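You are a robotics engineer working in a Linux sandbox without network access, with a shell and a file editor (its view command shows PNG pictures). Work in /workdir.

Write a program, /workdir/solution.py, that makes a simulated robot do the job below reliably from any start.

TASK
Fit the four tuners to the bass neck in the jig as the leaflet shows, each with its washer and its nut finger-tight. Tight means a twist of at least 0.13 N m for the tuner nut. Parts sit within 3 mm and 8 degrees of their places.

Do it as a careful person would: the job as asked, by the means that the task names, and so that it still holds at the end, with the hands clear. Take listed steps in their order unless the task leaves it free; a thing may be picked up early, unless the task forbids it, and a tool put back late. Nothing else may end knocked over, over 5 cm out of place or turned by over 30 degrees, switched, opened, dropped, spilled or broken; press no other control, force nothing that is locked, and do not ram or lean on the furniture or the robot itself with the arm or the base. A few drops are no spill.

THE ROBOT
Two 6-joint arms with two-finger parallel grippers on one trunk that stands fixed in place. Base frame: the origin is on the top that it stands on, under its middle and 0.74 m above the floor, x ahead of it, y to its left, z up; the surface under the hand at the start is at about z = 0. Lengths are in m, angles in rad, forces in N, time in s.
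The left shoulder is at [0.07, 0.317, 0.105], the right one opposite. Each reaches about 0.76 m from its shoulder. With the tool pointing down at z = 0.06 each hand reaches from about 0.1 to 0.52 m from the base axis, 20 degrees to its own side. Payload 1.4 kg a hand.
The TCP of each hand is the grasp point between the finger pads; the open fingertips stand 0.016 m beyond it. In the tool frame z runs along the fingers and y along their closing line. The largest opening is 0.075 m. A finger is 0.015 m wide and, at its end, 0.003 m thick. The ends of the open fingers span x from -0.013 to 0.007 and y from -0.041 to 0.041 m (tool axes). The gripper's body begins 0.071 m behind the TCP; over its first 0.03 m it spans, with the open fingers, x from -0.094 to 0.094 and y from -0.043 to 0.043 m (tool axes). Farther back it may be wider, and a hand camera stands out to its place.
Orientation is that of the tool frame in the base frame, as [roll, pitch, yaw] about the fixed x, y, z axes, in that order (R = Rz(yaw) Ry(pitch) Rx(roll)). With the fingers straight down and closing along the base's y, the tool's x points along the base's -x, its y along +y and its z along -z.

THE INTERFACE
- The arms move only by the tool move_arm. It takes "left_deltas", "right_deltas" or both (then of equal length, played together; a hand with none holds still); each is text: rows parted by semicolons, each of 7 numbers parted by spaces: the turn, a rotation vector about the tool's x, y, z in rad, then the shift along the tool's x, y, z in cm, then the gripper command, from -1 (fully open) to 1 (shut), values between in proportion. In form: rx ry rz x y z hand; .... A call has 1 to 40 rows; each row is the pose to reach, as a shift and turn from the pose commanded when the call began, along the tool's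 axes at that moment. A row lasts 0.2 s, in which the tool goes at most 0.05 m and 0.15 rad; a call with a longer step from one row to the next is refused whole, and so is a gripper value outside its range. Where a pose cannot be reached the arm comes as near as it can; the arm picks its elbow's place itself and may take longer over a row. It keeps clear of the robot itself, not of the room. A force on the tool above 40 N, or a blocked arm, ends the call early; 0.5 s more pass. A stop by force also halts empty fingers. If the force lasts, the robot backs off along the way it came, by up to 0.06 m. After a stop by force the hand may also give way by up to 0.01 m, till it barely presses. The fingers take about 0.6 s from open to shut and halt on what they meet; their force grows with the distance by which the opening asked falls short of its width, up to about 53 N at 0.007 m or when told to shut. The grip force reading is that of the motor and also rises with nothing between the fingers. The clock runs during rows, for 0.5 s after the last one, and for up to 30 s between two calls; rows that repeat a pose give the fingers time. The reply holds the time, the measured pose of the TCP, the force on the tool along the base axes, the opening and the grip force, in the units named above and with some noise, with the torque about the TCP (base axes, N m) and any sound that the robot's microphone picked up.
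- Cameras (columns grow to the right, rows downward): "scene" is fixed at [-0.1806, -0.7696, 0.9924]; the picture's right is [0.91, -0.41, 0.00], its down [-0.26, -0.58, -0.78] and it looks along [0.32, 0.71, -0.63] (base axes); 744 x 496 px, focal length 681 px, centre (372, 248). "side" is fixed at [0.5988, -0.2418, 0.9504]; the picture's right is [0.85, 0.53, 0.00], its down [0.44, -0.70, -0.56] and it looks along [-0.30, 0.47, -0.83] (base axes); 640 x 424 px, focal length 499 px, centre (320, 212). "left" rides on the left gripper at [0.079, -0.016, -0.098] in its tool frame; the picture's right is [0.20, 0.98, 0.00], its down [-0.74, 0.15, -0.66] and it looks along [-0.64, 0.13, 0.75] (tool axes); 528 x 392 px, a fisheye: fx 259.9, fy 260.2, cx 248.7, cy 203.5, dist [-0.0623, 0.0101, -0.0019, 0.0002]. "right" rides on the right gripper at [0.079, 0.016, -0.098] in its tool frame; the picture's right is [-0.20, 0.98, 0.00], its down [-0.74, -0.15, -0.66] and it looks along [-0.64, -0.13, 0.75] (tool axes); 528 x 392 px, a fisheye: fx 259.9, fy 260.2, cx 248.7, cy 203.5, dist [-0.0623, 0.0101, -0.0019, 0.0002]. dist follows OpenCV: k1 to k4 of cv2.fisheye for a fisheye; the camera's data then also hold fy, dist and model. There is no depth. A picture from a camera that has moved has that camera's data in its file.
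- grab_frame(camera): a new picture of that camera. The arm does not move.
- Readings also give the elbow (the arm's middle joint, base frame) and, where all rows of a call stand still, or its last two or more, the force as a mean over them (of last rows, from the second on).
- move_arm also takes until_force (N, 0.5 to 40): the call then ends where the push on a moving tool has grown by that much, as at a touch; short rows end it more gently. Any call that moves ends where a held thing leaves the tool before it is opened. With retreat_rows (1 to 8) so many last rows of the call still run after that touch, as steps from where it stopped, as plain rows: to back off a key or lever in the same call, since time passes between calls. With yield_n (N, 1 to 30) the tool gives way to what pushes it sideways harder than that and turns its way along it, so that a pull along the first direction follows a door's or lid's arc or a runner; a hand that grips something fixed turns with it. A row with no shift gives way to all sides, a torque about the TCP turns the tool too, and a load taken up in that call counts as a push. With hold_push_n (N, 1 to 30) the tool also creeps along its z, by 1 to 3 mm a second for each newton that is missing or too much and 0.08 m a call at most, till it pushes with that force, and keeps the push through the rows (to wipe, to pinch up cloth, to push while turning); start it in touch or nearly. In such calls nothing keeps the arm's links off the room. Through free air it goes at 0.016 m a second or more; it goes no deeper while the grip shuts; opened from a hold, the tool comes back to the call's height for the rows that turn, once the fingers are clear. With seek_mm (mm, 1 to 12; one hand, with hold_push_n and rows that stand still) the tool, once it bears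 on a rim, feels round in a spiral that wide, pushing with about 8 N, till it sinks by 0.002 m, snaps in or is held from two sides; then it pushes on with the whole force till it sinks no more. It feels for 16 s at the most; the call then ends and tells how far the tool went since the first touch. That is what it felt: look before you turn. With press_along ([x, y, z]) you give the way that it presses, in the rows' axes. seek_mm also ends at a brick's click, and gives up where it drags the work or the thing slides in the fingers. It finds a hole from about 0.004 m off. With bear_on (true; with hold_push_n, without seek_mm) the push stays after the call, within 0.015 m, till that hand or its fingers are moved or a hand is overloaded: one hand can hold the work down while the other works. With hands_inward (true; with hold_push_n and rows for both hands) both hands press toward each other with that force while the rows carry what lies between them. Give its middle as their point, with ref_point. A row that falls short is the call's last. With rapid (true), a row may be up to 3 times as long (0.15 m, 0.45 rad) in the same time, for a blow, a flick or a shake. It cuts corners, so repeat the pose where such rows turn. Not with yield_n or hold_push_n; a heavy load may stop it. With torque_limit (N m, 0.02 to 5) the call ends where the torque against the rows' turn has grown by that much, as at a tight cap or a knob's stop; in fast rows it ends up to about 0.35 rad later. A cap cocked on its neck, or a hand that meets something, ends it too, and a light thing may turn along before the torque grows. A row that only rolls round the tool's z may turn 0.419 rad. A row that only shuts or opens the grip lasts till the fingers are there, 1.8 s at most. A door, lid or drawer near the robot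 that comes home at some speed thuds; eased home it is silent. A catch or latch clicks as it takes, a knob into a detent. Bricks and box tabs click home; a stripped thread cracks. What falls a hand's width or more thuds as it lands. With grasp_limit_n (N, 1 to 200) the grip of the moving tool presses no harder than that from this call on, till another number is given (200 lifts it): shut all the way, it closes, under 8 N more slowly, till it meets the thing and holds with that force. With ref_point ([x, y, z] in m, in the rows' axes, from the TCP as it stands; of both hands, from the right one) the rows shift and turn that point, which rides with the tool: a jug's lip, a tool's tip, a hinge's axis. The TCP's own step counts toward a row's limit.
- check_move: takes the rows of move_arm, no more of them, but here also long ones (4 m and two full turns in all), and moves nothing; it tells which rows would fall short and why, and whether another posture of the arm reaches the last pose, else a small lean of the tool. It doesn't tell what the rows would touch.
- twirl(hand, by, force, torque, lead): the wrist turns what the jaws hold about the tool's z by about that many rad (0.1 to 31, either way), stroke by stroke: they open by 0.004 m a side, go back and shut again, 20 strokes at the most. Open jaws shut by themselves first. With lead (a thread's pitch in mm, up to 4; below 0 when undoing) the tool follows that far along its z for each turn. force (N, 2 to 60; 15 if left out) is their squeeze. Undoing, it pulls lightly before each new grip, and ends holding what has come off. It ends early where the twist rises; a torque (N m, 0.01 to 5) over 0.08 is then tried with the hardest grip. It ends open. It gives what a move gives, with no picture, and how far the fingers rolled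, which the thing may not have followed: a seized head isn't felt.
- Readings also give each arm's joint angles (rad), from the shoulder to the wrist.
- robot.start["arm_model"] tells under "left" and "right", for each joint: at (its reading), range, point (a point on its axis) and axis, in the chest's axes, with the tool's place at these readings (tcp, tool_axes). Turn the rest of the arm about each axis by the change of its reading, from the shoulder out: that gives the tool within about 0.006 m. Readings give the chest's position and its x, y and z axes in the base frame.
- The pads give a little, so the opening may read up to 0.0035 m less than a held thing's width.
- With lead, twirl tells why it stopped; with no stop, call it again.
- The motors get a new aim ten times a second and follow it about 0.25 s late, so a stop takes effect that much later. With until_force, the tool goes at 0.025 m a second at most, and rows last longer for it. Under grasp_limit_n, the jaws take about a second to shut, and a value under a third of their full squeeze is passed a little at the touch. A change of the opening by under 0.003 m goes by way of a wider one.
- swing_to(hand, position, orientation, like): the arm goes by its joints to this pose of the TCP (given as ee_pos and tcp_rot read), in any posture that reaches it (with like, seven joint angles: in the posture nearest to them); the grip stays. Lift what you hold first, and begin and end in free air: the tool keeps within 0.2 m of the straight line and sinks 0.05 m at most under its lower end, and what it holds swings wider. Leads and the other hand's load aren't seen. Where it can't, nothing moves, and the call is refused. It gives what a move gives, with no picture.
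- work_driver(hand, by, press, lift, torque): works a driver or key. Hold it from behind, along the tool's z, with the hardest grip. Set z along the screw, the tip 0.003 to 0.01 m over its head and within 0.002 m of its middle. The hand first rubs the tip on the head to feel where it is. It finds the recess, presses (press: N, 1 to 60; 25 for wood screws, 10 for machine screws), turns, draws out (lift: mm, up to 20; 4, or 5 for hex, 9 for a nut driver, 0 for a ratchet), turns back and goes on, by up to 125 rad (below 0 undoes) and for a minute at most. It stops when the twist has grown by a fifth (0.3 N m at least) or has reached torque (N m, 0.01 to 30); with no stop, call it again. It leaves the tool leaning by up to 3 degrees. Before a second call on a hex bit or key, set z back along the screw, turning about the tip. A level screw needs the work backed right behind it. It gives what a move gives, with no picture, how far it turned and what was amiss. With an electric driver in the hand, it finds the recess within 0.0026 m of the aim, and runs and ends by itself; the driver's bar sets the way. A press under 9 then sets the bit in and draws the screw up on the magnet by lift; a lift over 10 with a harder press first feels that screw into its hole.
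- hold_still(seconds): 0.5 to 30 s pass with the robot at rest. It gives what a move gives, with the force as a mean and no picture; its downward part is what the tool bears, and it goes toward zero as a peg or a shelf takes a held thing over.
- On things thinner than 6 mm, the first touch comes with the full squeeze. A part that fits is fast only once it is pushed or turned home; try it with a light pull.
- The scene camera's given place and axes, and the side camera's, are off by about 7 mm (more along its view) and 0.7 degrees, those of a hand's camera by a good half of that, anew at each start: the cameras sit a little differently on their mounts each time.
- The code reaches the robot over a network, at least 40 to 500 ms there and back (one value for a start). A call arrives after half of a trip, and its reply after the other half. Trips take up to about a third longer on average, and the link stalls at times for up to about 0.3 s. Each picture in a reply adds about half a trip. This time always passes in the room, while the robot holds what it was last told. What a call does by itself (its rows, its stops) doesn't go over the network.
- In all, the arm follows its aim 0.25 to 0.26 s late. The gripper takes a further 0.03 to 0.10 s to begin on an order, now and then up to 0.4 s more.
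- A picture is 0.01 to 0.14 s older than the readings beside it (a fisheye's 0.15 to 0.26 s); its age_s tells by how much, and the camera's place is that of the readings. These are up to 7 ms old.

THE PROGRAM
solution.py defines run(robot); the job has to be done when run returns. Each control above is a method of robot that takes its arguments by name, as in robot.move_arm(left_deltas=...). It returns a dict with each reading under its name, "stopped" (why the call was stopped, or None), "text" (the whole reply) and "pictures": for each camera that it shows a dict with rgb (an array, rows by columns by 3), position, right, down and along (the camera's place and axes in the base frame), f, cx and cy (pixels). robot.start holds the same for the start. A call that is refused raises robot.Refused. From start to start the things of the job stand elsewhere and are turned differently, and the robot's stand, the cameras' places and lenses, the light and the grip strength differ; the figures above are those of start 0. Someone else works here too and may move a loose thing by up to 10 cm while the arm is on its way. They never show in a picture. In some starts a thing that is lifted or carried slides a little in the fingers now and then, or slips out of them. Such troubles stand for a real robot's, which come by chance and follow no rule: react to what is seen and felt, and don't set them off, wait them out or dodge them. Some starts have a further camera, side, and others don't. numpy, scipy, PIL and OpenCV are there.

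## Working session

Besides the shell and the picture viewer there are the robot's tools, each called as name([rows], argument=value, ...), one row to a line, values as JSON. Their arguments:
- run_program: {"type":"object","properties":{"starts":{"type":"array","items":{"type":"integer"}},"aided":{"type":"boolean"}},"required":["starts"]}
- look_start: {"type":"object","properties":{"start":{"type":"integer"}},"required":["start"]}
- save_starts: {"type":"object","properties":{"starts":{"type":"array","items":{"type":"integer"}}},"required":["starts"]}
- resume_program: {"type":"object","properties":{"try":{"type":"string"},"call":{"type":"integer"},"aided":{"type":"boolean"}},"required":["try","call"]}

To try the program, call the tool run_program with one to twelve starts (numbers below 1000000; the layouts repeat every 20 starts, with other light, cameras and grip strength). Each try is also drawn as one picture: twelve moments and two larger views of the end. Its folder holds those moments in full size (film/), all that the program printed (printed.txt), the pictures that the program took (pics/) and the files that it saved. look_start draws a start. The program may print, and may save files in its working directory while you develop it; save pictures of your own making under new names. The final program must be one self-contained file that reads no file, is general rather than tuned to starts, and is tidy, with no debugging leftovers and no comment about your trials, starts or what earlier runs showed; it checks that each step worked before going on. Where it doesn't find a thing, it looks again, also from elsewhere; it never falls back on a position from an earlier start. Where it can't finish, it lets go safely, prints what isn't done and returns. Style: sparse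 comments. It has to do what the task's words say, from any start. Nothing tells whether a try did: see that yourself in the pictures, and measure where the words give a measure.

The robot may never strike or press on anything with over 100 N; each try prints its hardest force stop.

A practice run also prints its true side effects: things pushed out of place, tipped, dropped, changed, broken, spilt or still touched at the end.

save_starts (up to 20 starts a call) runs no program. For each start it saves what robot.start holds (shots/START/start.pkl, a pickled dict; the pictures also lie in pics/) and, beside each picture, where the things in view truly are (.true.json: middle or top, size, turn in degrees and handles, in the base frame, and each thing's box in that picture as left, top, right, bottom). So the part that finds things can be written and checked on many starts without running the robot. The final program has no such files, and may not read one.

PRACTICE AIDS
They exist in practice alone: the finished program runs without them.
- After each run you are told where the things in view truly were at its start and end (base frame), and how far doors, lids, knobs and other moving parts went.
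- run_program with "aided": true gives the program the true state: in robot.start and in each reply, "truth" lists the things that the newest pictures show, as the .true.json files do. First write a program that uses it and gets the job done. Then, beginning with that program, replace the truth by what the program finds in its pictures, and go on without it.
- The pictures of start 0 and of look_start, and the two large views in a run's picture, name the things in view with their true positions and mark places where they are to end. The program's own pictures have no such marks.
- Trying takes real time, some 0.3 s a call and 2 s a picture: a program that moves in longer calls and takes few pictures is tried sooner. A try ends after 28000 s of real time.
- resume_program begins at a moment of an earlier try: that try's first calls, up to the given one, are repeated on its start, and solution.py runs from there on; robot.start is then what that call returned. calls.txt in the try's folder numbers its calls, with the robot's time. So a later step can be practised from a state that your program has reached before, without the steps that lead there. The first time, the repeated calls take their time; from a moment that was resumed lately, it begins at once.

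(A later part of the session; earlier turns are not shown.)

```bash
cd /workdir; ls; ls src tmp; cat build.py; cat tmp/ed.py; wc -l src/*; wc -l tmp/e4.py
```

```text
Q.pkl
__pycache__
ba.py
ba0.pkl
ba1.pkl
ba2.py
build.py
cam.py
core.py
dev.py
dims.pkl
edges.py
err.py
err2.py
err3.py
fake.py
fing.py
kin.py
mkviews.py
models.py
pics
rp.py
runs
sheet.py
shots
solution.py
src
start0
t1.py
t2.py
t3.py
tap.py
tmp
v
views.pkl
viz.py
src:
a_geo.py
b_view.py
b_wparts.py
c_estimate.py
d_arm.py
e_bench.py
f_hands.py
g_job.py

tmp:
a.py
ck.py
cr.py
det.py
dry.py
e1.py
e2.py
e3.py
e4.py
ed.py
hd.py
ih.py
lean.pkl
lg.sh
ln.py
ln2.py
log.pkl
map.py
mk.py
ml.py
mv.py
nk.py
nk2.py
nk3.py
nu.py
oor.py
pk.py
pp.py
sm.py
solution_017.py
src_017
st.py
sv_008_start0.pkl
sv_008_start1.pkl
sv_008_start10.pkl
sv_008_start14.pkl
sv_008_start19.pkl
sv_008_start2.pkl
sv_008_start3.pkl
sv_008_start4.pkl
sv_008_start5.pkl
sv_008_start6.pkl
sv_008_start8.pkl
sv_008_start9.pkl
tf.py
tn.py
tn2.py
tn3.py
tq.py
tu.py
v1.py
import glob,sys
def source(): return '\n\n'.join(open(f).read().rstrip('\n')+'\n' for f in sorted(glob.glob('/workdir/src/*.py')))
DEV='''

import sys, traceback
sys.path.insert(0, '/workdir')
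import tap
_run, _log, _say = run, None, print
np.set_printoptions(precision=1, suppress=True, linewidth=170, legacy='1.25')
def log(*a, **k):
    _say(f'[{_tap.n} {_tap.t:.0f}]', *a, file=_log, flush=True)
print = log
def mark(job, what):
    job.call('hold_still', seconds=.5)
    tap.dump(job, globals(), f'ck_{_tap.t:.1f}.pkl')
    log('MARK', what)
def run(robot):
    global _tap, _log
    import os
    _tap, _log = tap.Tap(robot), open('log.txt', 'w')
    try:
        if _tap.t > 1:
            name = tap.checkpoint_for(_tap.t, os.getcwd().split('start')[-1])
            open('from.txt', 'w').write(name)
            tap.undump(name, globals(), _tap).work()
        else:
            _run(_tap)
        log('END')
    except Exception:
        log(traceback.format_exc())
'''
if __name__=='__main__':
    open('/workdir/core.py','w').write(source())
    if 'dev' in sys.argv: open('/workdir/solution.py','w').write(source()+DEV)
def sub(f,*pairs):
    f='/workdir/src/'+f; s=open(f).read()
    for a,b in pairs:
        assert s.count(a)==1,(f,a,s.count(a))
        s=s.replace(a,b)
    open(f,'w').write(s)
def between(f,a,b,new):
    f='/workdir/src/'+f; s=open(f).read(); i=s.index(a); j=s.index(b,i) if b else len(s)
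    open(f,'w').write(s[:i]+new+s[j:])
  162 src/a_geo.py
  273 src/b_view.py
  143 src/b_wparts.py
  106 src/c_estimate.py
  160 src/d_arm.py
  211 src/e_bench.py
  271 src/f_hands.py
  393 src/g_job.py
 1719 total
569 tmp/e4.py
```

```bash
cd /workdir; cat tmp/e4.py | head -400
```

```text
import sys; sys.path.insert(0,'/workdir/tmp')
from ed import *
import os; os.chdir('/workdir')
sub('src/b_view.py',
("""            if (self.eye[2] - solid[:, 2]).min() > .01:
""","""            if (self.eye[2] - solid[:, 2]).min() > .01 or ((solid - self.eye) @ self.T[:3, 2]).min() > 0:
"""))
between('src/b_wparts.py','class Tuner:','def shine',
'''class Loose:
    spread, stuck, rake_height = (.003, .003, 1e-5, 1e-5, 1e-5, .1), False, .001
    rakes = np.vstack([ring(r, 24) for r in (.008, .014, .02, .026)])


class Tuner(Loose):
    name, width, height, grip, leeway, weight = 'tuner', .0135, .054, .021, .003, .9
    turns, slides = np.arange(0, 360, 10) * DEG, np.arange(0, .031, .005)
    housing = box(-12.2, 12.2, -16.8, 12.5)
    paddle = np.array([(32, -17.1), (44.3, -25), (53.1, -19), (53.1, -3), (44.3, 3), (32, -4.9)])
    solids = [prism(housing, 0, 11), prism(np.r_[paddle[1:5], [(12, -8.4), (12, -13.6)]], 2, 9.5),
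              prism(polygon(7.3, 8), 11, 54)]
    shape = np.r_[outline(housing, 10.5, 9, METAL, (-1, .05)),
                  outline(box(-11.8, 11.8, -16.4, 12.1), 10.5, 9, METAL, (.25, 1), weight=.4),
                  outline(paddle, 9.3, (5, 4, 5, 4, 5, 0), METAL, (-1, .05), trim=.15),
                  outline(paddle, 9.3, (5, 4, 5, 4, 5, 0), METAL, (.25, 1), trim=.15, weight=.4),
                  circle(0, 0, 53.4, 4.7, 12, METAL, (-1, 0))]
    faces = np.r_[upward(housing, 10.5, 8), upward(paddle, 9.3), upward(box(13, 32, -13.6, -8.4), 8)]
    gleam, guesses = 200, [[flat(0, 0, 0, yaw) @ flat(-.0425, .011) for yaw in np.arange(0, 360, 7.5) * DEG]]


class Washer(Loose):
    name, width, height, grip, leeway, weight = 'washer', .025, .002, -.003, .0016, 0
    turns, slides = np.arange(0, 360, 10) * DEG, (0, .002)
    solids = [prism(polygon(12.8, 12), 0, 2)]
    shape = np.r_[circle(0, 0, 2, 12.5, 28, METAL), circle(0, 0, 2, 7.7, 16, METAL, NEAR, .5, True)]
    faces = np.r_[band(9, 12, 2, (0, 0, 1), 135), band(11.3, 12, 2, (0, 0, 1), 165, .26)]
    gleam, guesses = 90, [[np.eye(4)]]


class Nut(Loose):
    name, width, height, grip, leeway, weight = 'nut', .019, .007, .0012, .0016, .1
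    turns, slides, rake_height = np.arange(0, 360, 60) * DEG, (0, .003), .003
    solids = [prism(polygon(11, 6), 0, 7)]
    shape = np.r_[outline(polygon(10.9, 6), 7, 5, METAL, trim=.12), circle(0, 0, 7, 7.1, 18, METAL, inward=True)]
    faces = np.vstack([band(r, 6, z, (0, 0, z / 3.5 - 1), 40, phase * DEG)
                       for z in (0, 7) for r, phase in ((9.3, 0), (8.3, 15), (8.3, 30), (8.3, 45))]
                      + [band(9.9, 6, z, ring(1, 6, 0, 30 * DEG), 115, phase * DEG)
                         for z in (2, 5) for phase in (15, 45)])
    gleam, guesses = 40, [[flat(0, 0, 0, yaw) for yaw in np.arange(0, 60, 10) * DEG]]


class LeaningNut(Nut):
    spread, stuck = (.002, .002, .001, .15, .15, .15), True
    gleam, guesses = 15, [[flat(0, 0, .0085, way * DEG) @ frame(turn=(0, tilt * DEG, 0)) @ flat(0, 0, -.0035, spin * DEG)
                           for way in range(0, 360, 20) for spin in (0, 30)] for tilt in (30, 45, 60)]


class UprightNut(Nut):
    """It stands on one flat, with x through its hole, and shows the opposite one."""
    height, stuck, rake_height, rakes = .019, True, .012, ring(.018, 2)
    solids = [prism(box(-3.5, 3.5, -11, 11), 0, 19)]
    shape = outline(box(-3.5, 3.5, -5.4, 5.4), 19, (5, 7, 5, 7), METAL, trim=.15)
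    faces = upward(box(-4, 4, -6, 6), 19, cell=1.5)
    gleam, guesses = 35, [[flat(0, 0, 0, yaw) for yaw in np.arange(0, 180, 15) * DEG]]


class Part:
    def __init__(self, kind, T):
        self.kind, self.T, self.post, self.doubts, self.stuck = kind, T, None, 0, kind.stuck

    def solids(self):
        return [at(self.T, solid * MM) for solid in self.kind.solids]

    @property
    def middle(self):
        return at(self.T, (0, 0, self.kind.height / 2))


''')
s=open('src/b_wparts.py').read(); s=s[:s.index('def recognise')]+'''def recognise(views, spot, kind, z):
    """The part of this kind that best explains a glint, lying on the level z; None if none does."""
    merit, found = 0, None
    for guesses in kind.guesses:
        poses = flat(*spot[:2], z) @ np.array(guesses)
        for step, reach in ((.003, .009), (.001, .002)):
            shifts = np.mgrid[-reach:reach + 1e-6:step, -reach:reach + 1e-6:step].reshape(2, -1).T
            poses = np.repeat(poses, len(shifts), 0)
            poses[:, :2, 3] += np.tile(shifts, (len(poses) // len(shifts), 1))
            gain = shine(views, kind, poses)[0]
            poses = poses[np.argsort(-gain)[:12]]
        if gain.max() > kind.gleam:
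            part = Part(kind, poses[0])
            part.T, agreement = agrees(views, part, kind.spread)
            part.merit = np.sqrt(gain.max()) * agreement
            if kind is LeaningNut and tilt_of(part.T) < .25:
                continue
            if agreement > .5 and part.merit > merit and not vanished(views, part):
                merit, found = part.merit, part
    return found
'''; open('src/b_wparts.py','w').write(s)
sub('src/c_estimate.py',
("""[[.012, 0, .01 * side], [0, .012, .006], [0, 0, .03]]""","""[[.015, 0, .07 * (.3 * side - .1)], [0, .015, -.013], [0, 0, .07]]"""))
sub('src/d_arm.py',
("        self.offsets = []\n","        self.offsets, self.adrift = [], False\n"),
("                self.aim = self.q.copy()\n","                self.aim, self.adrift = self.q.copy(), True\n"),
("""    def grip(self, opening):""",'''    def anchor(self):
        """Sets the robot's own aim anew, which an early stop has left uncertain."""
        if self.adrift:
            T, self.adrift = forward(self.side, self.aim), False
            self.job.call('swing_to', hand=self.name, position=T[:3, 3].tolist(), like=np.insert(self.q, 2, 0).tolist(),
                          orientation=Rotation.from_matrix(T[:3, :3]).as_euler('xyz').tolist())

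    def grip(self, opening):'''),
("""            if abs(way[-1] - q).max() > .002 or""","""            if min(map(room, way[1:])) < min(room(q), 0) - .02:
                raise Trouble('a place is out of reach')
            if abs(way[-1] - q).max() > .002 or"""),
("""            if norm(self.miss(T, point) * [1, 1, .6]) < within:
                break
""","""            if norm(self.miss(T, point) * [1, 1, .6]) < within:
                return
        self.adrift |= norm(self.miss(T, point)) > .003
"""),
("""    def solids(self):""",'''    def hull(self, T):
        """The outermost points of the hand, its camera and the wrist."""
        wrist = at(T, -TCP)
        corners = at(T, [(-.094, -.043, -.071), (-.094, .043, -.071), (0, -.06, -.07), (0, .06, -.07), (.11, 0, -.09)])
        return np.r_[corners, at(flat(*wrist, self.outward(wrist)), [(.085, -.03, 0), (.085, .03, 0)])]

    def cramped(self, T):
        """Whether the hand would come too near the arm's own foot or the trunk."""
        camera, trunk = at(T, (.079, 0, -.098)), (self.job.right.foot + self.job.left.foot) / 2 - (.06, 0, 0)
        return (self.reach(at(T, -TCP)) < .148 or (self.reach(camera) < .095 and camera[2] < .2)
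                or (T[2, 3] < .08 and norm((self.hull(T) - trunk)[:, :2]).min() < .085))

    def solids(self):'''))
sub('src/e_bench.py',
("        self.hints, self.glints, self.surveys = [], [], 0\n","        self.hints, self.glints, self.surveys, self.searched, self.fickle = [], [], 0, None, 0\n"),
("""    def picture(self, arm):""",'''    def whim(self):
        """A little chance in each choice, so that what went wrong is not tried the same way again."""
        return self.fickle * self.estimate.random.random()

    def picture(self, arm):'''),
("kinds, leaning=False):","kinds):"),("kind, z, leaning) for","kind, z) for"),
("        under = max((solid","""        if kind.stuck:
            return [0] * any(inside(solid, p, .025) or kind is UprightNut for solid in self.fixtures())
        under = max((solid"""),
("([Tuner], [Washer, Nut])","([Tuner], [Washer, Nut, LeaningNut])"),
("        self.hints.append(part.middle)\n","        self.hints.append(part.middle)\n        self.searched = None\n"),
("""        start = arm.tool
        arm.follow([arm.leaned(raised(start, max(0""","""        arm.anchor()
        start = arm.tool
        arm.follow([arm.leaned(raised(start, max(0"""),
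("spread = .002, .002, 1e-5, 1e-5, 1e-5, .01\n","spread = .004, .004, 1e-5, 1e-5, 1e-5, .02\n"),
("""        views = self.tour(self.right, [(0, 0, 0), (.12, .02, 0), (.06, .13, 20)])
        self.locate(views)
        views += self.tour(self.right, [(-.05, .13, 0)])
""","""        self.locate(self.tour(self.right, [(0, 0, 0), (.12, .02, 0), (.06, .13, 20)]))
        views = self.tour(self.right, [(-.05, .13, 0), (.1, .11, 10), (.13, -.01, 0), (0, -.03, 0)])
"""),
("            views.append(self.find_jig(self.left, places[:, :2]))\n","            self.find_jig(self.left, places[:, :2])\n"),
("            p[0] = max(p[0], arm.foot[0] + .13)\n","            p[0] = max(p[0], arm.foot[0] + .14)\n"),
)
sub('src/f_hands.py',
("""def fingertips(""",'''def openness(points, solids):
    """How far places lie from the nearest solid, seen from above."""
    return Obstacles([solid + UP for solid in solids]).distances(points * [1, 1, 0] + UP / 2)


def fingertips('''),
("""        start, obstacles = arm.tool, self.obstacles(arm.part)
""","""        arm.anchor()
        start, obstacles = arm.tool, self.obstacles(arm.part)
"""),
("if slack > .04 else 0","if slack > .04 and not arm.cramped(T) else 0"),
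("""        strange = self.strangeness(at(T, [(-.094, 0, -.071), (.11, 0, -.09), (0, -.06, -.07), (0, .06, -.07)])).max()
""",""),
("                + 30 * max(strange, 0))","                + 30 * max(self.strangeness(arm.hull(T)).max() + .01, 0) + self.whim())"),
)
between('src/f_hands.py','    def grasps(','    def stance(',
'''    def grasps(self, arm, part, steepest, askew=False):
        """The ways to take hold of a part, easiest first: (effort, tool pose)."""
        kind, obstacles = part.kind, self.obstacles(part)
        levels = [(0, kind.grip)] + [(.2, .0005)] * (kind.grip < 0)
        turns = [(0, 0)] + [(.5, a * DEG) for a in (15, 30, 45) if askew and kind is Nut]
        points = np.r_[hand_points(kind.width), hand_points(kind.width + SPARE)]
        found = []
        for (low, z), (off, turn), heading, pitch in product(levels, turns, kind.turns, range(0, steepest + 1, 10)):
            T = part.T @ flat(0, 0, z) @ fingertips(heading + turn, pitch * DEG)
            effort = self.effort(arm, T, points, obstacles, kind.height - kind.grip + .02)
            if effort < np.inf:
                found.append((low + off + effort, T))
        return sorted(found, key=lambda pair: pair[0])

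''')
between('src/f_hands.py','    def confirm(','    def let_go(',
'''    def confirm(self, view, part):
        """Fits a lying part to a close view; whether it is there."""
        views = [view.without(self.solids(part))]
        T, agreement = agrees(views, part, part.kind.spread, (8, 6, 4, 3, 2, 2))
        log(' confirm', part.kind.name, round(agreement, 2), mm(gap(T, part.T)))
        if agreement < .5:
            spot = at(part.T, -part.kind.guesses[0][0][:3, 3] + [0, 0, .007])
            found = recognise(views, spot, part.kind, part.T[2, 3])
            if found is None:
                return False
            T = found.T
        part.T = T
        return True

    def pick(self, arm, part, T):
        kind, hold = part.kind, inv(T) @ part.T
        self.park(self.other(arm))
        arm.opening = kind.width + SPARE
        self.travel(arm, raised(T, part.T[2, 3] + kind.height + .016 - at(T, TIP)[2]))
        if not (self.confirm(self.look(arm), part) or self.confirm(self.look(arm), part)):
            self.lose(part)
            raise Trouble(f'a {kind.name} is no longer where it was')
        turn = wrap(yaw_of(part.T @ inv(hold)) - yaw_of(T), 60 * DEG) if kind is Nut else 0
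        T = nudged(T, np.r_[part.T[:3, 3] - (T @ hold)[:3, 3], 0, 0, turn])
        if self.obstacles(part).clearance(at(T, hand_points(arm.opening))) < 0 or room(arm.joints(T)) < .02:
            raise Trouble(f'a {kind.name} lies otherwise than it seemed to')
        arm.follow(arm.straight(raised(T, .008)), arm.straight(T, raised(T, .008)), pace=.4)
        log(' down', arm.miss(T) / MM, arm.force)
        if norm(arm.miss(T)) > kind.leeway:
            arm.settle(T, kind.leeway)
        if norm(arm.miss(T)) > kind.leeway + .0025:
            raise Trouble(f'the fingers do not get down round a {kind.name}')
        if kind is Washer and at(T, TIP)[2] > part.T[2, 3]:
            arm.line(T, .2, -3 * UP)
        hold = inv(arm.tool) @ part.T
        hold[1, 3] -= at(hold, (0, 0, kind.grip if kind is Tuner else kind.height / 2))[1]
        arm.grip(0)
        log(' grip', kind.name, round(arm.width / MM, 1), arm.miss(T) / MM, arm.force)
        if not kind.width - .0045 < arm.width < kind.width + .004:
            self.lose(part)
            raise Trouble(f'the fingers missed a {kind.name}')
        part.source = part.T
        arm.carry(part, hold)
        arm.line(raised(T, .018))
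        self.check_hold(arm)

    def check_hold(self, arm):
        """Measures how the part sits in the fingers; whether it was made out."""
        view, part = self.look(arm), arm.part
        if not arm.holds:
            raise Trouble(f'a {part.kind.name} has slipped out')
        fits = [agrees([view], Part(part.kind, arm.tool @ flat(0, 0, slide) @ arm.hold),
                       (.0015, .0015, .002 if slide else .0007, .04, .04, .06), (6, 4, 3, 2, 2), False)
                for slide in part.kind.slides]
        T, agreement = fits[0] if fits[0][1] > .6 else best(fits)
        log(' hold', round(agreement, 2), mm(gap(inv(arm.tool) @ T, arm.hold)), round(arm.width / MM, 1))
        if agreement > .45:
            part.T, arm.hold = T, inv(arm.tool) @ T
        return agreement > .45

''')
s=open('src/f_hands.py').read(); s=s[:s.index('    def free_spots(')]+'''    def loose(self, kind):
        return sorted((part for part in self.parts if issubclass(part.kind, kind) and part.post is None),
                      key=lambda part: apart(part.T, self.estimate.pose('jig')) + .3 * self.whim())

    def free_spots(self, part):
        """Clear places on the table within easy reach of the fitting arm, the best for the part first."""
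        grid = np.mgrid[.11:.48:.01, -.34:.56:.01, 0:1].reshape(3, -1).T
        reach, strange = self.fitter.reach(grid), self.strangeness(grid)
        clear = np.minimum(openness(grid, self.fixtures() + self.solids(part)), openness(grid, self.reserved()) - .012)
        cost = norm(grid - part.T[:3, 3]) - 4 * np.minimum(clear, .045) + 4 * np.maximum(strange, -.07)
        good = (reach > .19) & (reach < .42) & (strange < -.045) & (clear > .026)
        return grid[good][np.argsort(cost[good])]

    def resting_place(self, arm, part, hold, spots):
        """The pose in which a part held so can be laid down on one of the spots; None if there is none."""
        obstacles, points = self.obstacles(part), np.vstack(part.kind.solids) * MM
        for p in spots[arm.reach(spots) < .48][:60]:
            places = [flat(*p, yaw) for yaw in np.arange(0, 360, 20) * DEG]
            places = [T for T in places if obstacles.clearance(at(T, points) + [0, 0, .004]) > .01
                      and self.strangeness(at(T, points)).max() < -.025]
            lift = max(.0005 - at(inv(hold), TIP)[2], 0)
            effort, place = self.stance(arm, part, hold, [raised(T, lift) for T in places], .03)
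            if effort < 3 * tilt_of(hold) + .8 + self.fickle:
                return place

    def put_aside(self, arm):
        """Lays the part in a hand down on a free place, or else back where it came from."""
        part = arm.part
        place = self.resting_place(arm, part, arm.hold, self.free_spots(part))
        place = part.source if place is None else place
        log(' to', place[:3, 3] / MM)
        self.travel(arm, raised(place, .025) @ inv(arm.hold))
        if part.kind is Tuner:
            self.check_hold(arm)
        target = place @ inv(arm.hold)
        arm.line(target, .25)
        log(' put', arm.miss(target) / MM, arm.force)
        if abs(arm.miss(target)[2]) > .0015:
            arm.settle(target, .002, tries=1)
        self.let_go(arm)
        part.T = place if place is part.source else flat(*part.middle[:2], 0, yaw_of(part.T))
        self.withdraw(arm, place[2, 3] + max(part.kind.height, .02) + .016)

    def shift(self, part):
        """Lays a part on a clear place within easy reach of the fitting arm; whether there was a way."""
        options = [(effort + .3 * (arm is not self.fitter), arm, T) for arm in self.arms
                   for effort, T in self.grasps(arm, part, 40, askew=True)[:3]]
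        spots = self.free_spots(part)
        for effort, arm, T in sorted(options, key=lambda option: option[0]):
            if self.resting_place(arm, part, inv(T) @ part.T, spots) is not None:
                log('shift', part.kind.name, arm.name, round(effort, 2), part.T[:3, 3] / MM, round(tilt_of(T) / DEG))
                self.pick(arm, part, T)
                self.put_aside(arm)
                return True
        return False

    def rake(self, part):
        """Draws a nut or washer with the shut fingertips toward open ground, where it comes to lie flat."""
        obstacles, points, floor = self.obstacles(part), hand_points(.001), max(part.solids()[0][:, 2].min(), 0)
        walls = [solid for solid in self.fixtures() + self.solids(part) if solid[:, 2].max() > floor + .004]
        shifts = at(flat(0, 0, 0, yaw_of(part.T)), part.kind.rakes)
        worth = np.minimum(openness(part.middle + shifts, walls), .025) - .15 * norm(shifts)
        shift = shifts[np.argmax([value + .005 * self.whim() for value in worth])]
        way, options = flat(*part.middle[:2], floor + part.kind.rake_height, np.arctan2(shift[1], shift[0])), []
        for heading in (-np.pi / 2, np.pi / 2):
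            stroke = [way @ flat(s, 0) @ fingertips(heading, 0) for s in np.arange(-.018, norm(shift) - .008, .003)]
            for i, T in enumerate(stroke):
                while obstacles.clearance(at(stroke[i], points)) < .002:
                    stroke[i] = raised(stroke[i], .001)
            options += [(sum(self.effort(arm, T, points, obstacles, .04) + 50 * T[2, 3] for T in stroke), arm, stroke)
                        for arm in self.arms]
        effort, arm, stroke = min(options, key=lambda option: option[0])
        log('rake', part.kind.__name__, arm.name, round(effort, 2), part.middle / MM, shift / MM, [round(at(T, TIP)[2] / MM) for T in stroke])
        self.lose(part)
        if effort == np.inf:
            raise Trouble(f'there is no way to get at a {part.kind.name}')
        self.park(self.other(arm))
        arm.opening = .001
        self.travel(arm, raised(stroke[0], .025))
        if vanished([self.look(arm)], part):
            raise Trouble(f'a {part.kind.name} is no longer where it was')
        arm.line(stroke[0], .3)
        arm.settle(stroke[0], .0015, tries=1)
        arm.follow(stroke, pace=.06)
        log(' raked', arm.miss(stroke[-1]) / MM, arm.force)
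        self.withdraw(arm, floor + .035)

    def fetch(self, kind, places, steepest, lift):
        """Picks a part up in a hand that can set it at one of the places. Returns the hand."""
        for part in self.loose(kind):
            for _ in range(0 if part.stuck else 3):
                choice = (np.inf,)
                for arm in self.arms:
                    far = 2.5 * (arm is not self.fitter and arm.reach(places[0][:3, 3]) > .38)
                    for effort, T in self.grasps(arm, part, steepest)[:40]:
                        if far + effort >= choice[0]:
                            break
                        total = far + effort + self.stance(arm, part, inv(T) @ part.T, places, lift)[0]
                        choice = min(choice, (total, arm, T), key=lambda option: option[0])
                if choice[0] > 2.5 + self.fickle and self.shift(part):
                    continue
                if choice[0] == np.inf:
                    part.stuck = kind is not Tuner
                    break
                total, arm, T = choice
                log('fetch', part.kind.name, arm.name, round(total, 2), part.T[:3, 3] / MM, round(tilt_of(T) / DEG))
                self.pick(arm, part, T)
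                return arm
        raise Trouble(f'no {kind.name} can be picked up')

    def look_round(self, p, level):
        """Pictures of a place from three sides, from no lower than `level` and clear of walls."""
        arm = min(self.arms, key=lambda arm: abs(arm.reach(p) - .3))
        self.park(self.other(arm))
        arm.opening = .004
        obstacles, points, views = self.obstacles(), hand_points(.004), []
        inward = at(self.estimate.pose('jig'), (.07, .2, 0)) - p
        for turn in np.array([-50, 0, 50]) * DEG:
            for back, z in product(np.arange(0, .15, .02), np.arange(level, .17, .01)):
                place = p + back * inward / max(norm(inward), .14)
                way = arm.outward(place)
                place = arm.foot + at(flat(0, 0, 0, way), (np.clip(arm.reach(place), .17, .5), 0, 0))
                T = arm.leaned(flat(*place[:2], z, way + turn) @ down((.01, 0, 0)))
                if (obstacles.clearance(at(T, points) - [0, 0, .008]) > .012 and not arm.cramped(T)
                        and self.strangeness(arm.hull(T)).max() < .005):
                    break
            self.travel(arm, T)
            views.append(self.look(arm))
        return views
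'''; open('src/f_hands.py','w').write(s)
sub('src/a_geo.py',("import copy\n","import copy\nfrom collections import Counter\nfrom itertools import product\n"))
sub('src/g_job.py',
("'neck', .049, 2.8, SOLIDS['neck']","'neck', .049, 2.8, SOLIDS['neck']\n    stuck = False"),
("        self.checked, self.searched, self.reseats, self.tight = False, None, 0, set()\n","        self.checked, self.leeway, self.tight = False, .002, set()\n"),
("""    def loose(self, kind):
        return sorted((part for part in self.parts if part.kind is kind and part.post is None),
                      key=lambda part: apart(part.T, self.jig))

""",""))
between('src/g_job.py','    def inspect_glints(','    # ------------------------------------------------------------ tuners',
'''    def inspect(self, spots):
        """Looks closely at spots for a washer or nut that is missing."""
        for spot in spots:
            if {Washer, Nut} & set(self.missing()):
                log('inspect', spot / MM)
```

```bash
cd /workdir; sed -i "s#sub('src/#sub('#; s#between('src/#between('#" tmp/e4.py; diff -r src tmp/src_017 && echo same; python tmp/e4.py && python build.py && python -c "import core" && grep -nE "LYING|LEANING|\.leans|\.views|reseats" src/*; wc -l src/*
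```

```text
same
  164 src/a_geo.py
  273 src/b_view.py
  155 src/b_wparts.py
  106 src/c_estimate.py
  182 src/d_arm.py
  218 src/e_bench.py
  306 src/f_hands.py
  434 src/g_job.py
 1838 total
```

```bash
cd /workdir; cat src/a_geo.py src/b_view.py
```

```text
"""Fits the four tuners to the bass neck in the jig, each with its washer and nut."""
import copy
from collections import Counter
from itertools import product

import cv2
import numpy as np
from scipy.spatial.transform import Rotation

MM = 1e-3
DEG = np.pi / 180
UP = np.array([0, 0, 1.])


def log(*words): pass  # log
def mark(job, what): pass  # log
def mm(twist): return twist * np.repeat([1000, 57.3], 3)  # log


class Trouble(Exception):
    """A step that did not work out."""


# ---------------------------------------------------------------- geometry

def frame(p=(0, 0, 0), turn=(0, 0, 0)):
    T = np.eye(4)
    T[:3, :3] = cv2.Rodrigues(np.array(turn, float))[0]
    T[:3, 3] = p
    return T


def flat(x, y, z=0., yaw=0.):
    return frame((x, y, z), (0, 0, yaw))


def raised(T, dz):
    return flat(0, 0, dz) @ T


def inv(T):
    return np.linalg.inv(T)


def at(T, points):
    return np.asarray(points, float) @ T[:3, :3].T + T[:3, 3]


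def nudged(T, twist):
    """T shifted, and turned about its own origin, along the base axes."""
    N = frame(turn=twist[3:]) @ T
    N[:3, 3] = T[:3, 3] + twist[:3]
    return N


def gap(A, B):
    """The twist that nudges B onto A."""
    R = A[:3, :3] @ B[:3, :3].T
    return np.r_[A[:3, 3] - B[:3, 3], Rotation.from_matrix(R).as_rotvec()]


def yaw_of(T):
    return np.arctan2(T[1, 0], T[0, 0])


def tilt_of(T):
    return np.arccos(min(1., abs(T[2, 2])))


def wrap(a, period=2 * np.pi):
    return (a + period / 2) % period - period / 2


def norm(v):
    return np.linalg.norm(v, axis=-1)


def apart(A, B):
    return norm(A[:2, 3] - B[:2, 3])


def ring(r, n, z=0., phase=0.):
    a = phase + np.arange(n) * 2 * np.pi / n
    return np.c_[r * np.cos(a), r * np.sin(a), np.full(n, z)]


def box(x0, x1, y0, y1):
    return np.array([(x0, y0), (x1, y0), (x1, y1), (x0, y1)])


def prism(corners, z0, z1):
    return np.array([(x, y, z) for z in (z0, z1) for x, y in corners])


FLIP = np.diag([-1., 1, -1, 1])


def down(p, heading=0., pitch=0.):
    """Tool pose with the fingers down; the hand camera looks along the heading."""
    return flat(*p, heading) @ frame(turn=(0, -pitch, 0)) @ FLIP


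# ---------------------------------------------------------------- arm model

UPPER, FORE, WRIST = .264, np.array([.245, 0, .06]), .074
TCP = np.array([.044, 0, .1663])
LOW = np.array([-2.583, -1.536, .45, -1.536, .035, -2.059])
HIGH = np.array([3.019, 2.059, 3.054, 1.536, 3.107, 2.059])


def root(side):
    return np.array([.06, -.3 * side, .105])


def forward(side, q, stretch=(0, 0)):
    a, b = q[1], q[1] + q[2] - np.pi / 2
    T = flat(*root(side), side * q[0]) @ flat(.02, 0)
    T = T @ frame((UPPER + stretch[0]) * np.array([np.sin(a), 0, np.cos(a)]), (0, b, 0))
    T = T @ frame(FORE + [stretch[1], 0, 0], (0, q[3] - np.pi / 2, 0))
    T = T @ frame((0, 0, -WRIST), (side * (np.pi / 2 - q[4]), 0, 0))
    return T @ flat(0, 0, 0, -side * q[5]) @ FLIP @ frame(TCP)


def backward(side, T):
    w = at(T, -TCP) - root(side)
    yaw = np.arctan2(w[1], w[0])
    M = flat(0, 0, 0, -yaw) @ T @ FLIP
    pitch, lean, roll = np.arctan2(M[0, 2], M[2, 2]), -np.arcsin(M[1, 2]), np.arctan2(M[1, 0], M[1, 1])
    r, z = norm(w[:2]) - .02 + WRIST * np.sin(pitch), w[2] + WRIST * np.cos(pitch)
    fore = norm(FORE)
    bend = np.arccos(np.clip((r * r + z * z - UPPER ** 2 - fore ** 2) / (2 * UPPER * fore), -1, 1))
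    q1 = np.arctan2(r, z) - np.arctan2(fore * np.sin(bend), UPPER + fore * np.cos(bend))
    q2 = bend + np.arctan2(FORE[2], FORE[0])
    return np.array([side * yaw, q1, q2, pitch + np.pi - q1 - q2, np.pi / 2 - side * lean, -side * roll])


def room(q):
    """How far the joints are from their nearest stop."""
    return min((q - LOW).min(), (HIGH - q).min())


# What the readings leave out: camera mount, arm base, joint zeros, sag, backlash, link lengths, drift.
MOUNT, BASE, ZERO, SAG, LASH, STRETCH, DRIFT = (slice(a, b) for a, b in zip(
    (0, 6, 12, 18, 21, 22, 24), (6, 12, 18, 21, 22, 24, 30)))
SPREAD = np.r_[4, 2.5, 4, 5, 5, 5, 4, 4, 3, 14, 14, 10, 5, 8, 5, 50, 50, 60, 10, 12, 12, .6, 2.5, 2.5,
               1, .8, .8, .8, .8, .8] * MM


def true_tool(side, q, strain, error):
    a, b = q[1], q[1] + q[2] - np.pi / 2
    c = b + q[3] - np.pi / 2
    elbow, fore = UPPER * np.sin(a), FORE[0] * np.cos(b) + FORE[2] * np.sin(b)
    wrist = -WRIST * np.sin(c)
    hand = -TCP[2] * np.sin(c) - TCP[0] * np.cos(c) * np.cos(q[5])
    lash = np.array([3.4 * MM + error[LASH][0], 0, 0, 0, .8 * MM, .8 * MM])
    q = q + error[ZERO] + error[DRIFT] - lash * np.tanh(strain / .004) - .04 * strain
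    q[1:4] += (.03 + error[SAG]) * [elbow + (fore + wrist) * 2 / 3, fore + wrist, wrist + hand]
    foot = frame(root(side))
    return nudged(foot, error[BASE]) @ inv(foot) @ forward(side, q, error[STRETCH])


def camera_mount(side):
    turn = (-.5152, -.6324, 1.6896) if side > 0 else (-.5998, -.4875, 1.3036)
    return frame((.0786, .0163 * side, -.0978), turn)
# ---------------------------------------------------------------- pictures

TABLE, BRIGHT, DARK, METAL, PALE = range(5)
FINE = .5  # the weight of repeating edges, which count only once the fit is close
ALWAYS, NEAR, FAR, RIM = (-1, 1), (.12, 1), (-1, -.03), (-.09, .09)


def ramp(x, a, b):
    return np.clip((x - a) / (b - a), 0, 1)


def sample(image, uv):
    flatter = uv.astype(np.float32).reshape(len(uv), -1, 2)
    out = cv2.remap(image, flatter[..., 0], flatter[..., 1], cv2.INTER_LINEAR)
    return out.reshape(uv.shape[:-1] + image.shape[2:])


class View:
    """A picture with its camera; colours are taken relative to the table's green."""

    def __init__(self, picture):
        self.T = frame(picture['position'])
        self.T[:3, :3] = Rotation.from_matrix(np.c_[picture['right'], picture['down'], picture['along']]).as_matrix()
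        self.focal = np.array([picture['f'], picture.get('fy', picture['f'])])
        self.centre = np.array([picture['cx'], picture['cy']])
        self.dist = picture.get('dist') if picture.get('model') == 'fisheye' else None
        rgb = cv2.GaussianBlur(picture['rgb'].astype(np.float32), (0, 0), .7)
        log = np.log(rgb + 4)
        green = (log[..., 1] - log[..., 0] > .12) & (log[..., 1] - log[..., 2] > .05) & (rgb[..., 1] > 35)
        log -= np.median(log[green], 0) if green.sum() > 500 else np.log([105, 130, 100])
        self.light, self.red, self.blue = log.mean(2), log[..., 0] - log[..., 1], log[..., 2] - log[..., 1]
        self.table = ramp(self.red, .2, .08) * ramp(self.light, -1.5, -1.1)
        self.wood = ramp(self.blue, -.02, -.1) * ramp(self.red, .1, .25)
        self.metal = (ramp(self.red, .05, .22) * ramp(self.red, .62, .48) * ramp(self.blue, -.12, .04)
                      * ramp(self.light, -.9, -.5))
        self.brown = self.wood * ramp(self.red, .48, .56) * ramp(self.light, .1, -.1)
        self.pale = self.wood * ramp(self.red, .58, .5) * ramp(self.light, -.5, -.2)
        self.rose = ramp(self.red, .4, .5) * ramp(self.blue, -.14, -.06)
        self.layers = np.dstack([rgb, self.light]), np.dstack([self.red, self.metal, self.pale])
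        self.clear = np.ones(self.light.shape, np.uint8)
        if self.dist is not None:
            self.clear = cv2.circle(0 * self.clear, tuple(map(int, self.centre)), int(1.03 * self.focal[0]), 1, -1)

    @property
    def eye(self):
        return self.T[:3, 3]

    def project(self, points):
        X = (points - self.eye) @ self.T[:3, :3]
        if self.dist is None:
            return X[..., :2] / np.maximum(X[..., 2:], 1e-3) * self.focal + self.centre
        r = norm(X[..., :2]) + 1e-12
        t = np.minimum(np.arctan2(r, X[..., 2]), 1.6)
        scale = t * np.polyval([*self.dist[::-1], 1], t * t) / r
        return X[..., :2] * scale[..., None] * self.focal + self.centre

    def sees(self, points):
        return sample(self.clear, self.project(points)) > 0

    def hide(self, points, margin=2):
        """Marks the outline of a convex solid as being in the way."""
        pairs = (points[:, None] + points[None]).reshape(-1, 3) / 2
        hull = cv2.convexHull(self.project(pairs).round().astype(np.int32))
        cv2.fillConvexPoly(self.clear, hull, 0)
        cv2.polylines(self.clear, [hull], True, 0, 2 * margin + 1)

    def without(self, solids):
        view = copy.copy(self)
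        view.clear = self.clear.copy()
        for solid in solids:
            if (self.eye[2] - solid[:, 2]).min() > .01 or ((solid - self.eye) @ self.T[:3, 2]).min() > 0:
                view.hide(solid)
        return view

    def edges(self, shape, T, reach, masked=True):
        """Finds the shape's edges within `reach` pixels: points, normals, pixels (far off if none), weights."""
        X, along, out = at(T, shape[:, :3]), shape[:, 3:6] @ T[:3, :3].T, shape[:, 6:9] @ T[:3, :3].T
        ray = self.eye - X
        facing = (out * ray).sum(1) / norm(ray)
        uv = self.project(X)
        size = np.array(self.clear.shape[::-1])
        keep = ((facing >= shape[:, 10]) & (facing <= shape[:, 11]) & (norm(ray) < .42) & (ray[:, 2] > .3 * norm(ray))
                & (uv > 4).all(1) & (uv < size - 5).all(1))
        if masked:
            keep &= sample(self.clear, uv) > 0
        if not keep.any():
            return X[:0], uv[:0], uv[:0], facing[:0]
        X, uv, kind = X[keep], uv[keep], shape[keep, 9:10]
        tangent = self.project(X + along[keep] * 1e-4) - uv
        tangent /= norm(tangent)[:, None] + 1e-12
        normal = tangent[:, ::-1] * [1, -1]
        normal *= np.sign(((self.project(X + out[keep] * 1e-4) - uv) * normal).sum(1))[:, None]
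        s = np.arange(-reach - 2.5, reach + 2.51, .5)
        line = uv[:, None] + s[:, None] * normal[:, None]
        profile = np.dstack([sum(sample(layer, line + k * tangent[:, None]) for k in (-.8, 0, .8)) / 3
                             for layer in self.layers])
        step, s = profile[:, :-8] - profile[:, 8:], s[4:-4]
        likeness = np.clip(np.choose(kind.astype(int), [step[..., 4] / .25 * (profile[:, 8:, 4] < .12), step[..., 3] / .5,
                                                        -step[..., 3] / .5, step[..., 5] / .7, step[..., 6] / .7]), 0, 1)
        colour = step[..., :3] / (norm(step[..., :3])[..., None] + 1e-6)
        slope = np.maximum(((profile[:, 3:-5, :3] - profile[:, 5:-3, :3]) * colour).sum(2), 0)
        peak = (slope[:, 1:-1] >= slope[:, :-2]) & (slope[:, 1:-1] > slope[:, 2:])
        merit = peak * (likeness * np.sqrt(slope) * np.exp(-.8 * (s / reach) ** 2))[:, 1:-1]
        i, j = np.arange(len(X)), merit.argmax(1) + 1
        a, b, c = slope[i, j - 1], slope[i, j], slope[i, j + 1]
        hit = uv + (s[j] + np.clip((a - c) / np.minimum(a - 2 * b + c, -1e-6), -1, 1) / 4)[:, None] * normal
        found = (merit.max(1) > 0) & (b > 3) & (likeness[i, j] > .35) & (sample(self.clear, hit) >= masked)
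        return X, normal, np.where(found[:, None], hit, uv + 99 * normal), shape[keep, 12] * (.5 + likeness[i, j] / 2)

    def misses(self, X, normal, hit):
        """Pixels by which points miss their edges, and how that changes as the points move."""
        uv = self.project(X + np.r_[np.zeros((1, 3)), np.eye(3) * 1e-5][:, None])
        return ((uv[0] - hit) * normal).sum(1), ((uv[1:] - uv[0]) * normal).sum(2).T * 1e5

    def plan(self, layer, area, z, cell):
        """The layer as seen from above on the level z; rows run along x. Also where it is known."""
        x, y = np.meshgrid(np.arange(area[0], area[1], cell), np.arange(area[2], area[3], cell), indexing='ij')
        X = np.dstack([x, y, np.full_like(x, z)])
        uv = self.project(X)
        known = (sample(self.clear, uv) > 0) & (self.eye[2] - z > .4 * norm(X - self.eye))
        return sample(layer.astype(np.float32), uv), known


def levers(X, slope, T):
    return np.c_[slope, np.cross(X - T[:3, 3], slope)]


def trust(miss, weight, reach):
    scale = max(.15 * reach, .4)
    return .3 * weight * (abs(miss) < 50) / (scale ** 2 + miss ** 2)


def share(miss, weight):
    """The share of the edge points that agree, and how many there are."""
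    return weight @ (abs(miss) < 1) / max(weight.sum(), 1), weight.sum()


def fit(views, shape, T, spread, reaches=(6, 4, 3, 2, 2)):
    """Moves a shape onto its edges. Returns its pose and the share of edge points that agree."""
    start, prior = T, np.diag(1 / np.square(spread))
    for reach in reaches:
        A, b, good, seen = prior.copy(), prior @ gap(start, T), 0, 0
        for view in views:
            X, normal, hit, weight = view.edges(shape, T, reach)
            miss, slope = view.misses(X, normal, hit)
            J, w = levers(X, slope, T), trust(miss, weight, 1.5 * reach)
            A, b = A + J.T @ (J * w[:, None]), b - J.T @ (w * miss)
            good, seen = good + np.prod(share(miss, weight)), seen + weight.sum()
        T = nudged(T, np.linalg.solve(A, b))
    return T, good / max(seen, 8)


def best(fits):
    return max(fits, key=lambda pair: pair[1])


# ---------------------------------------------------------------- shapes (mm)
# One row an edge point: place, tangent, outward way, kind, the facings that show it, weight.

def edge(a, b, n, kind, facing=ALWAYS, out=None, weight=1., trim=.1):
    a, b = np.array(a, float), np.array(b, float)
    t = (b - a) / norm(b - a)
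    s = trim + (1 - 2 * trim) * (np.arange(n) + .5) / n
    rest = np.r_[t, (t[1], -t[0], 0) if out is None else out, kind, facing, weight]
    return np.c_[(a + s[:, None] * (b - a)) * MM, np.tile(rest, (n, 1))]


def outline(corners, z, counts, kind, facing=ALWAYS, **more):
    ends = zip(corners, np.roll(corners, -1, 0), np.broadcast_to(counts, len(corners)))
    return np.vstack([edge([*a, z], [*b, z], n, kind, facing, **more) for a, b, n in ends if n])


def circle(x, y, z, r, n, kind, facing=ALWAYS, weight=1., inward=False):
    out = ring(1, n)
    return np.c_[(r * out + [x, y, z]) * MM, ring(1, n, 0, np.pi / 2), -out if inward else out,
                 np.tile(np.r_[kind, facing, weight], (n, 1))]


def finger_shape(width):
    w, rows = width / 2 / MM, []
    for s in (-1, 1):
        rows += [edge([6.5, s * (w + 3.25), 13], [6.4, s * (w + 6.1), -3], 10, DARK, out=[0, s, 0], trim=0),
                 edge([6.6, s * (w + 6.8), -10], [6.6, s * (w + 15.05), -30], 10, DARK, out=[0, s, 0], trim=0),
                 edge([-7, s * (w - .25), 13], [-37.5, s * (w + 1.5), -20], 14, DARK, out=[0, -s, 0], trim=0),
                 edge([6.05, s * (w + 1.2), 16], [6.05, s * (w + 1.8), 16], 3, DARK, out=[.7, 0, .7], weight=2)]
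    return np.vstack(rows)


def hand_solids(width):
    w = width / 2 / MM
    tip = np.r_[prism(box(-4, 6.5, w, w + 3), 16, 16), prism(box(-26, 6.5, w, w + 6.5), -8, -8)]
    shank = np.r_[tip[8:], prism(box(-68, 7, w, w + 27), -71, -54)]
    return [s * [MM, k * MM, MM] for s in (tip, shank) for k in (-1, 1)] + [prism(box(-94, 25, -60, 60), -90, -71) * MM]


# The jig and the neck share their origin: the middle between the four posts, y toward the heel.
POCKET_FLOOR, HEAD_TOP, WASHER_SEAT = .012, .014, .015
JIG_HEAD, JIG_BAR, CRADLE = box(-48.1, 48.1, -73, 74.1), box(-20.1, 20.1, 74.1, 401), box(-42, 42, 399, 453)
HEAD = np.array([(-43.6, -60.4), (-37.6, -67.3), (-12.9, -74.2), (38.6, -51.5), (43.8, -42.6), (42.2, 58.4),
                 (24.2, 81.2), (-24.2, 81.2), (-41.9, 52.5)])
BOARD = box(-37.9, 37.9, -80, 80)
HOLES = [(s * 24, v + s * 11) for v in (-29, 29) for s in (1, -1)]
PEGS = [(-19, v) for v in (-60, -20, 20, 60)]


def jig_shape():
    rows = [outline(JIG_HEAD, 16, (14, 22, 0, 22), TABLE, FAR, trim=.04),
            outline(JIG_HEAD, 0, (14, 22, 0, 22), TABLE, NEAR, trim=.04, weight=.3)]
    for s in (-1, 1):
        for z, bar, facing, weight in ((16, 9.2, FAR, 1), (0, 0, NEAR, .3)):
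            rows += [edge([s * 24, 74.1, z], [s * 48.1, 74.1, z], 3, TABLE, facing, [0, 1, 0], weight),
                     edge([s * 20.1, 85, bar], [s * 20.1, 381, bar], 40, TABLE, facing, [s, 0, 0], weight, 0)]
        for v in (-29, 29):
            arrow = [(s * 38.2, v - s * 6.5), (s * 47.1, v), (s * 38.2, v + s * 6.5)]
            rows.append(outline(arrow, 16, (4, 4, 5), BRIGHT, trim=.15))
    return np.vstack(rows)


def neck_shape(holes):
    rows = [circle(x, y, 14, 7.5, 12, PALE, inward=True) for x, y in HOLES if holes]
    rows.append(outline(HEAD, 14, (0, 5, 10, 0, 16, 5, 0, 6, 16), PALE, FAR, trim=.12))
    rows.append(edge([-22, 453.5, 28], [22, 453.5, 28], 6, TABLE, FAR, [0, 1, 0]))
    frets = 101.2 + 534.3 * (1 - 2 ** (-np.arange(20) / 12))
    for s in (-1, 1):
        rows.append(edge([s * 20.2, 101.2, 28], [s * 27.3, 453.5, 28], 45, TABLE, FAR, [s, 0, 0], trim=.02))
        rows += [edge([-20, v + s * 1.5, 28.5], [20, v + s * 1.5, 28.5], 4, BRIGHT, out=[0, s, 0], weight=FINE)
                 for v in frets[1:19]]
    rows += [circle(0, frets[k - 1:k + 1].mean(), 28, 2.75, 8, BRIGHT) for k in (3, 5, 7, 9, 15, 17)]
    return np.vstack(rows)


def board_shape():
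    return np.r_[outline(BOARD, 7.7, (10, 20, 10, 20), TABLE, FAR, trim=.04),
                 outline(BOARD, 0, (10, 20, 10, 20), TABLE, NEAR, trim=.04, weight=.3)]


# Colour patches by which the large things are first found: layer, corners, weight.
LOOKS = {
    'jig': [('brown', JIG_HEAD, 1.5), ('brown', box(-18, 18, 75, 400), 1),
            ('table', box(-68, -52, -90, 90), 1), ('table', box(52, 68, -90, 90), 1),
            ('table', box(-50, 50, -93, -77), 2), ('table', box(-45, -24, 80, 390), .5),
            ('table', box(24, 45, 80, 390), .5)],
    'neck': [('pale', [(-15, -68), (15, -68), (42, -45), (42, 58), (20, 95), (-20, 95), (-42, 58), (-42, -45)], 1),
             ('rose', [(-19, 105), (19, 105), (26, 452), (-26, 452)], 1),
             ('table', box(-65, -48, -80, 70), .7), ('table', box(-30, 30, -92, -74), 1.5),
             ('table', box(-50, -33, 95, 470), .5), ('table', box(-30, 30, 460, 480), 1.5)],
    'board': [('pale', box(-5, 37, -79, 79), 1), ('pale', box(-37, -5, -79, 79), .3),
              ('table', box(-54, -41, -90, 90), 1), ('table', box(41, 54, -90, 90), 1),
              ('table', box(-40, 40, -97, -84), 2), ('table', box(-40, 40, 84, 97), 2)]}
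AREA = (.04, .64, -.42, .72)


def search(views, name, z, cell=.004):
    """The best place for a large thing's colour patches, and how well they fit there (1 at best)."""
    maps = {}
    for layer in {patch[0] for patch in LOOKS[name]}:
        plans = [view.plan(getattr(view, layer), AREA, z, cell) for view in views]
        maps[layer] = sum((2 * seen - 1) * known for seen, known in plans) / np.maximum(sum(k for _, k in plans), 1)
    found = []
    for yaw in np.arange(-30, 31, 2) * DEG:
        patches = [(layer, at(flat(0, 0, 0, yaw), prism(corners, 0, 0))[:, 1::-1] * MM / cell, weight)
                   for layer, corners, weight in LOOKS[name]]
        corners = np.vstack([patch[1] for patch in patches])
        low, high = np.floor(corners.min(0)).astype(int), np.ceil(corners.max(0)).astype(int)
        kernels = {layer: np.zeros((high - low + 1)[::-1], np.float32) for layer in maps}
        for layer, corners, weight in patches:
            cv2.fillConvexPoly(kernels[layer], cv2.convexHull((corners - low).round().astype(np.int32)), weight)
        score = sum(cv2.filter2D(maps[layer].astype(np.float32), -1, kernels[layer], anchor=tuple(map(int, -low)),
                                 borderType=cv2.BORDER_CONSTANT) for layer in maps)
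        score /= sum(kernel.sum() for kernel in kernels.values())
        i, j = np.unravel_index(score.argmax(), score.shape)
        found.append((flat(AREA[0] + i * cell, AREA[2] + j * cell, 0, yaw), score[i, j]))
    return best(found)
```

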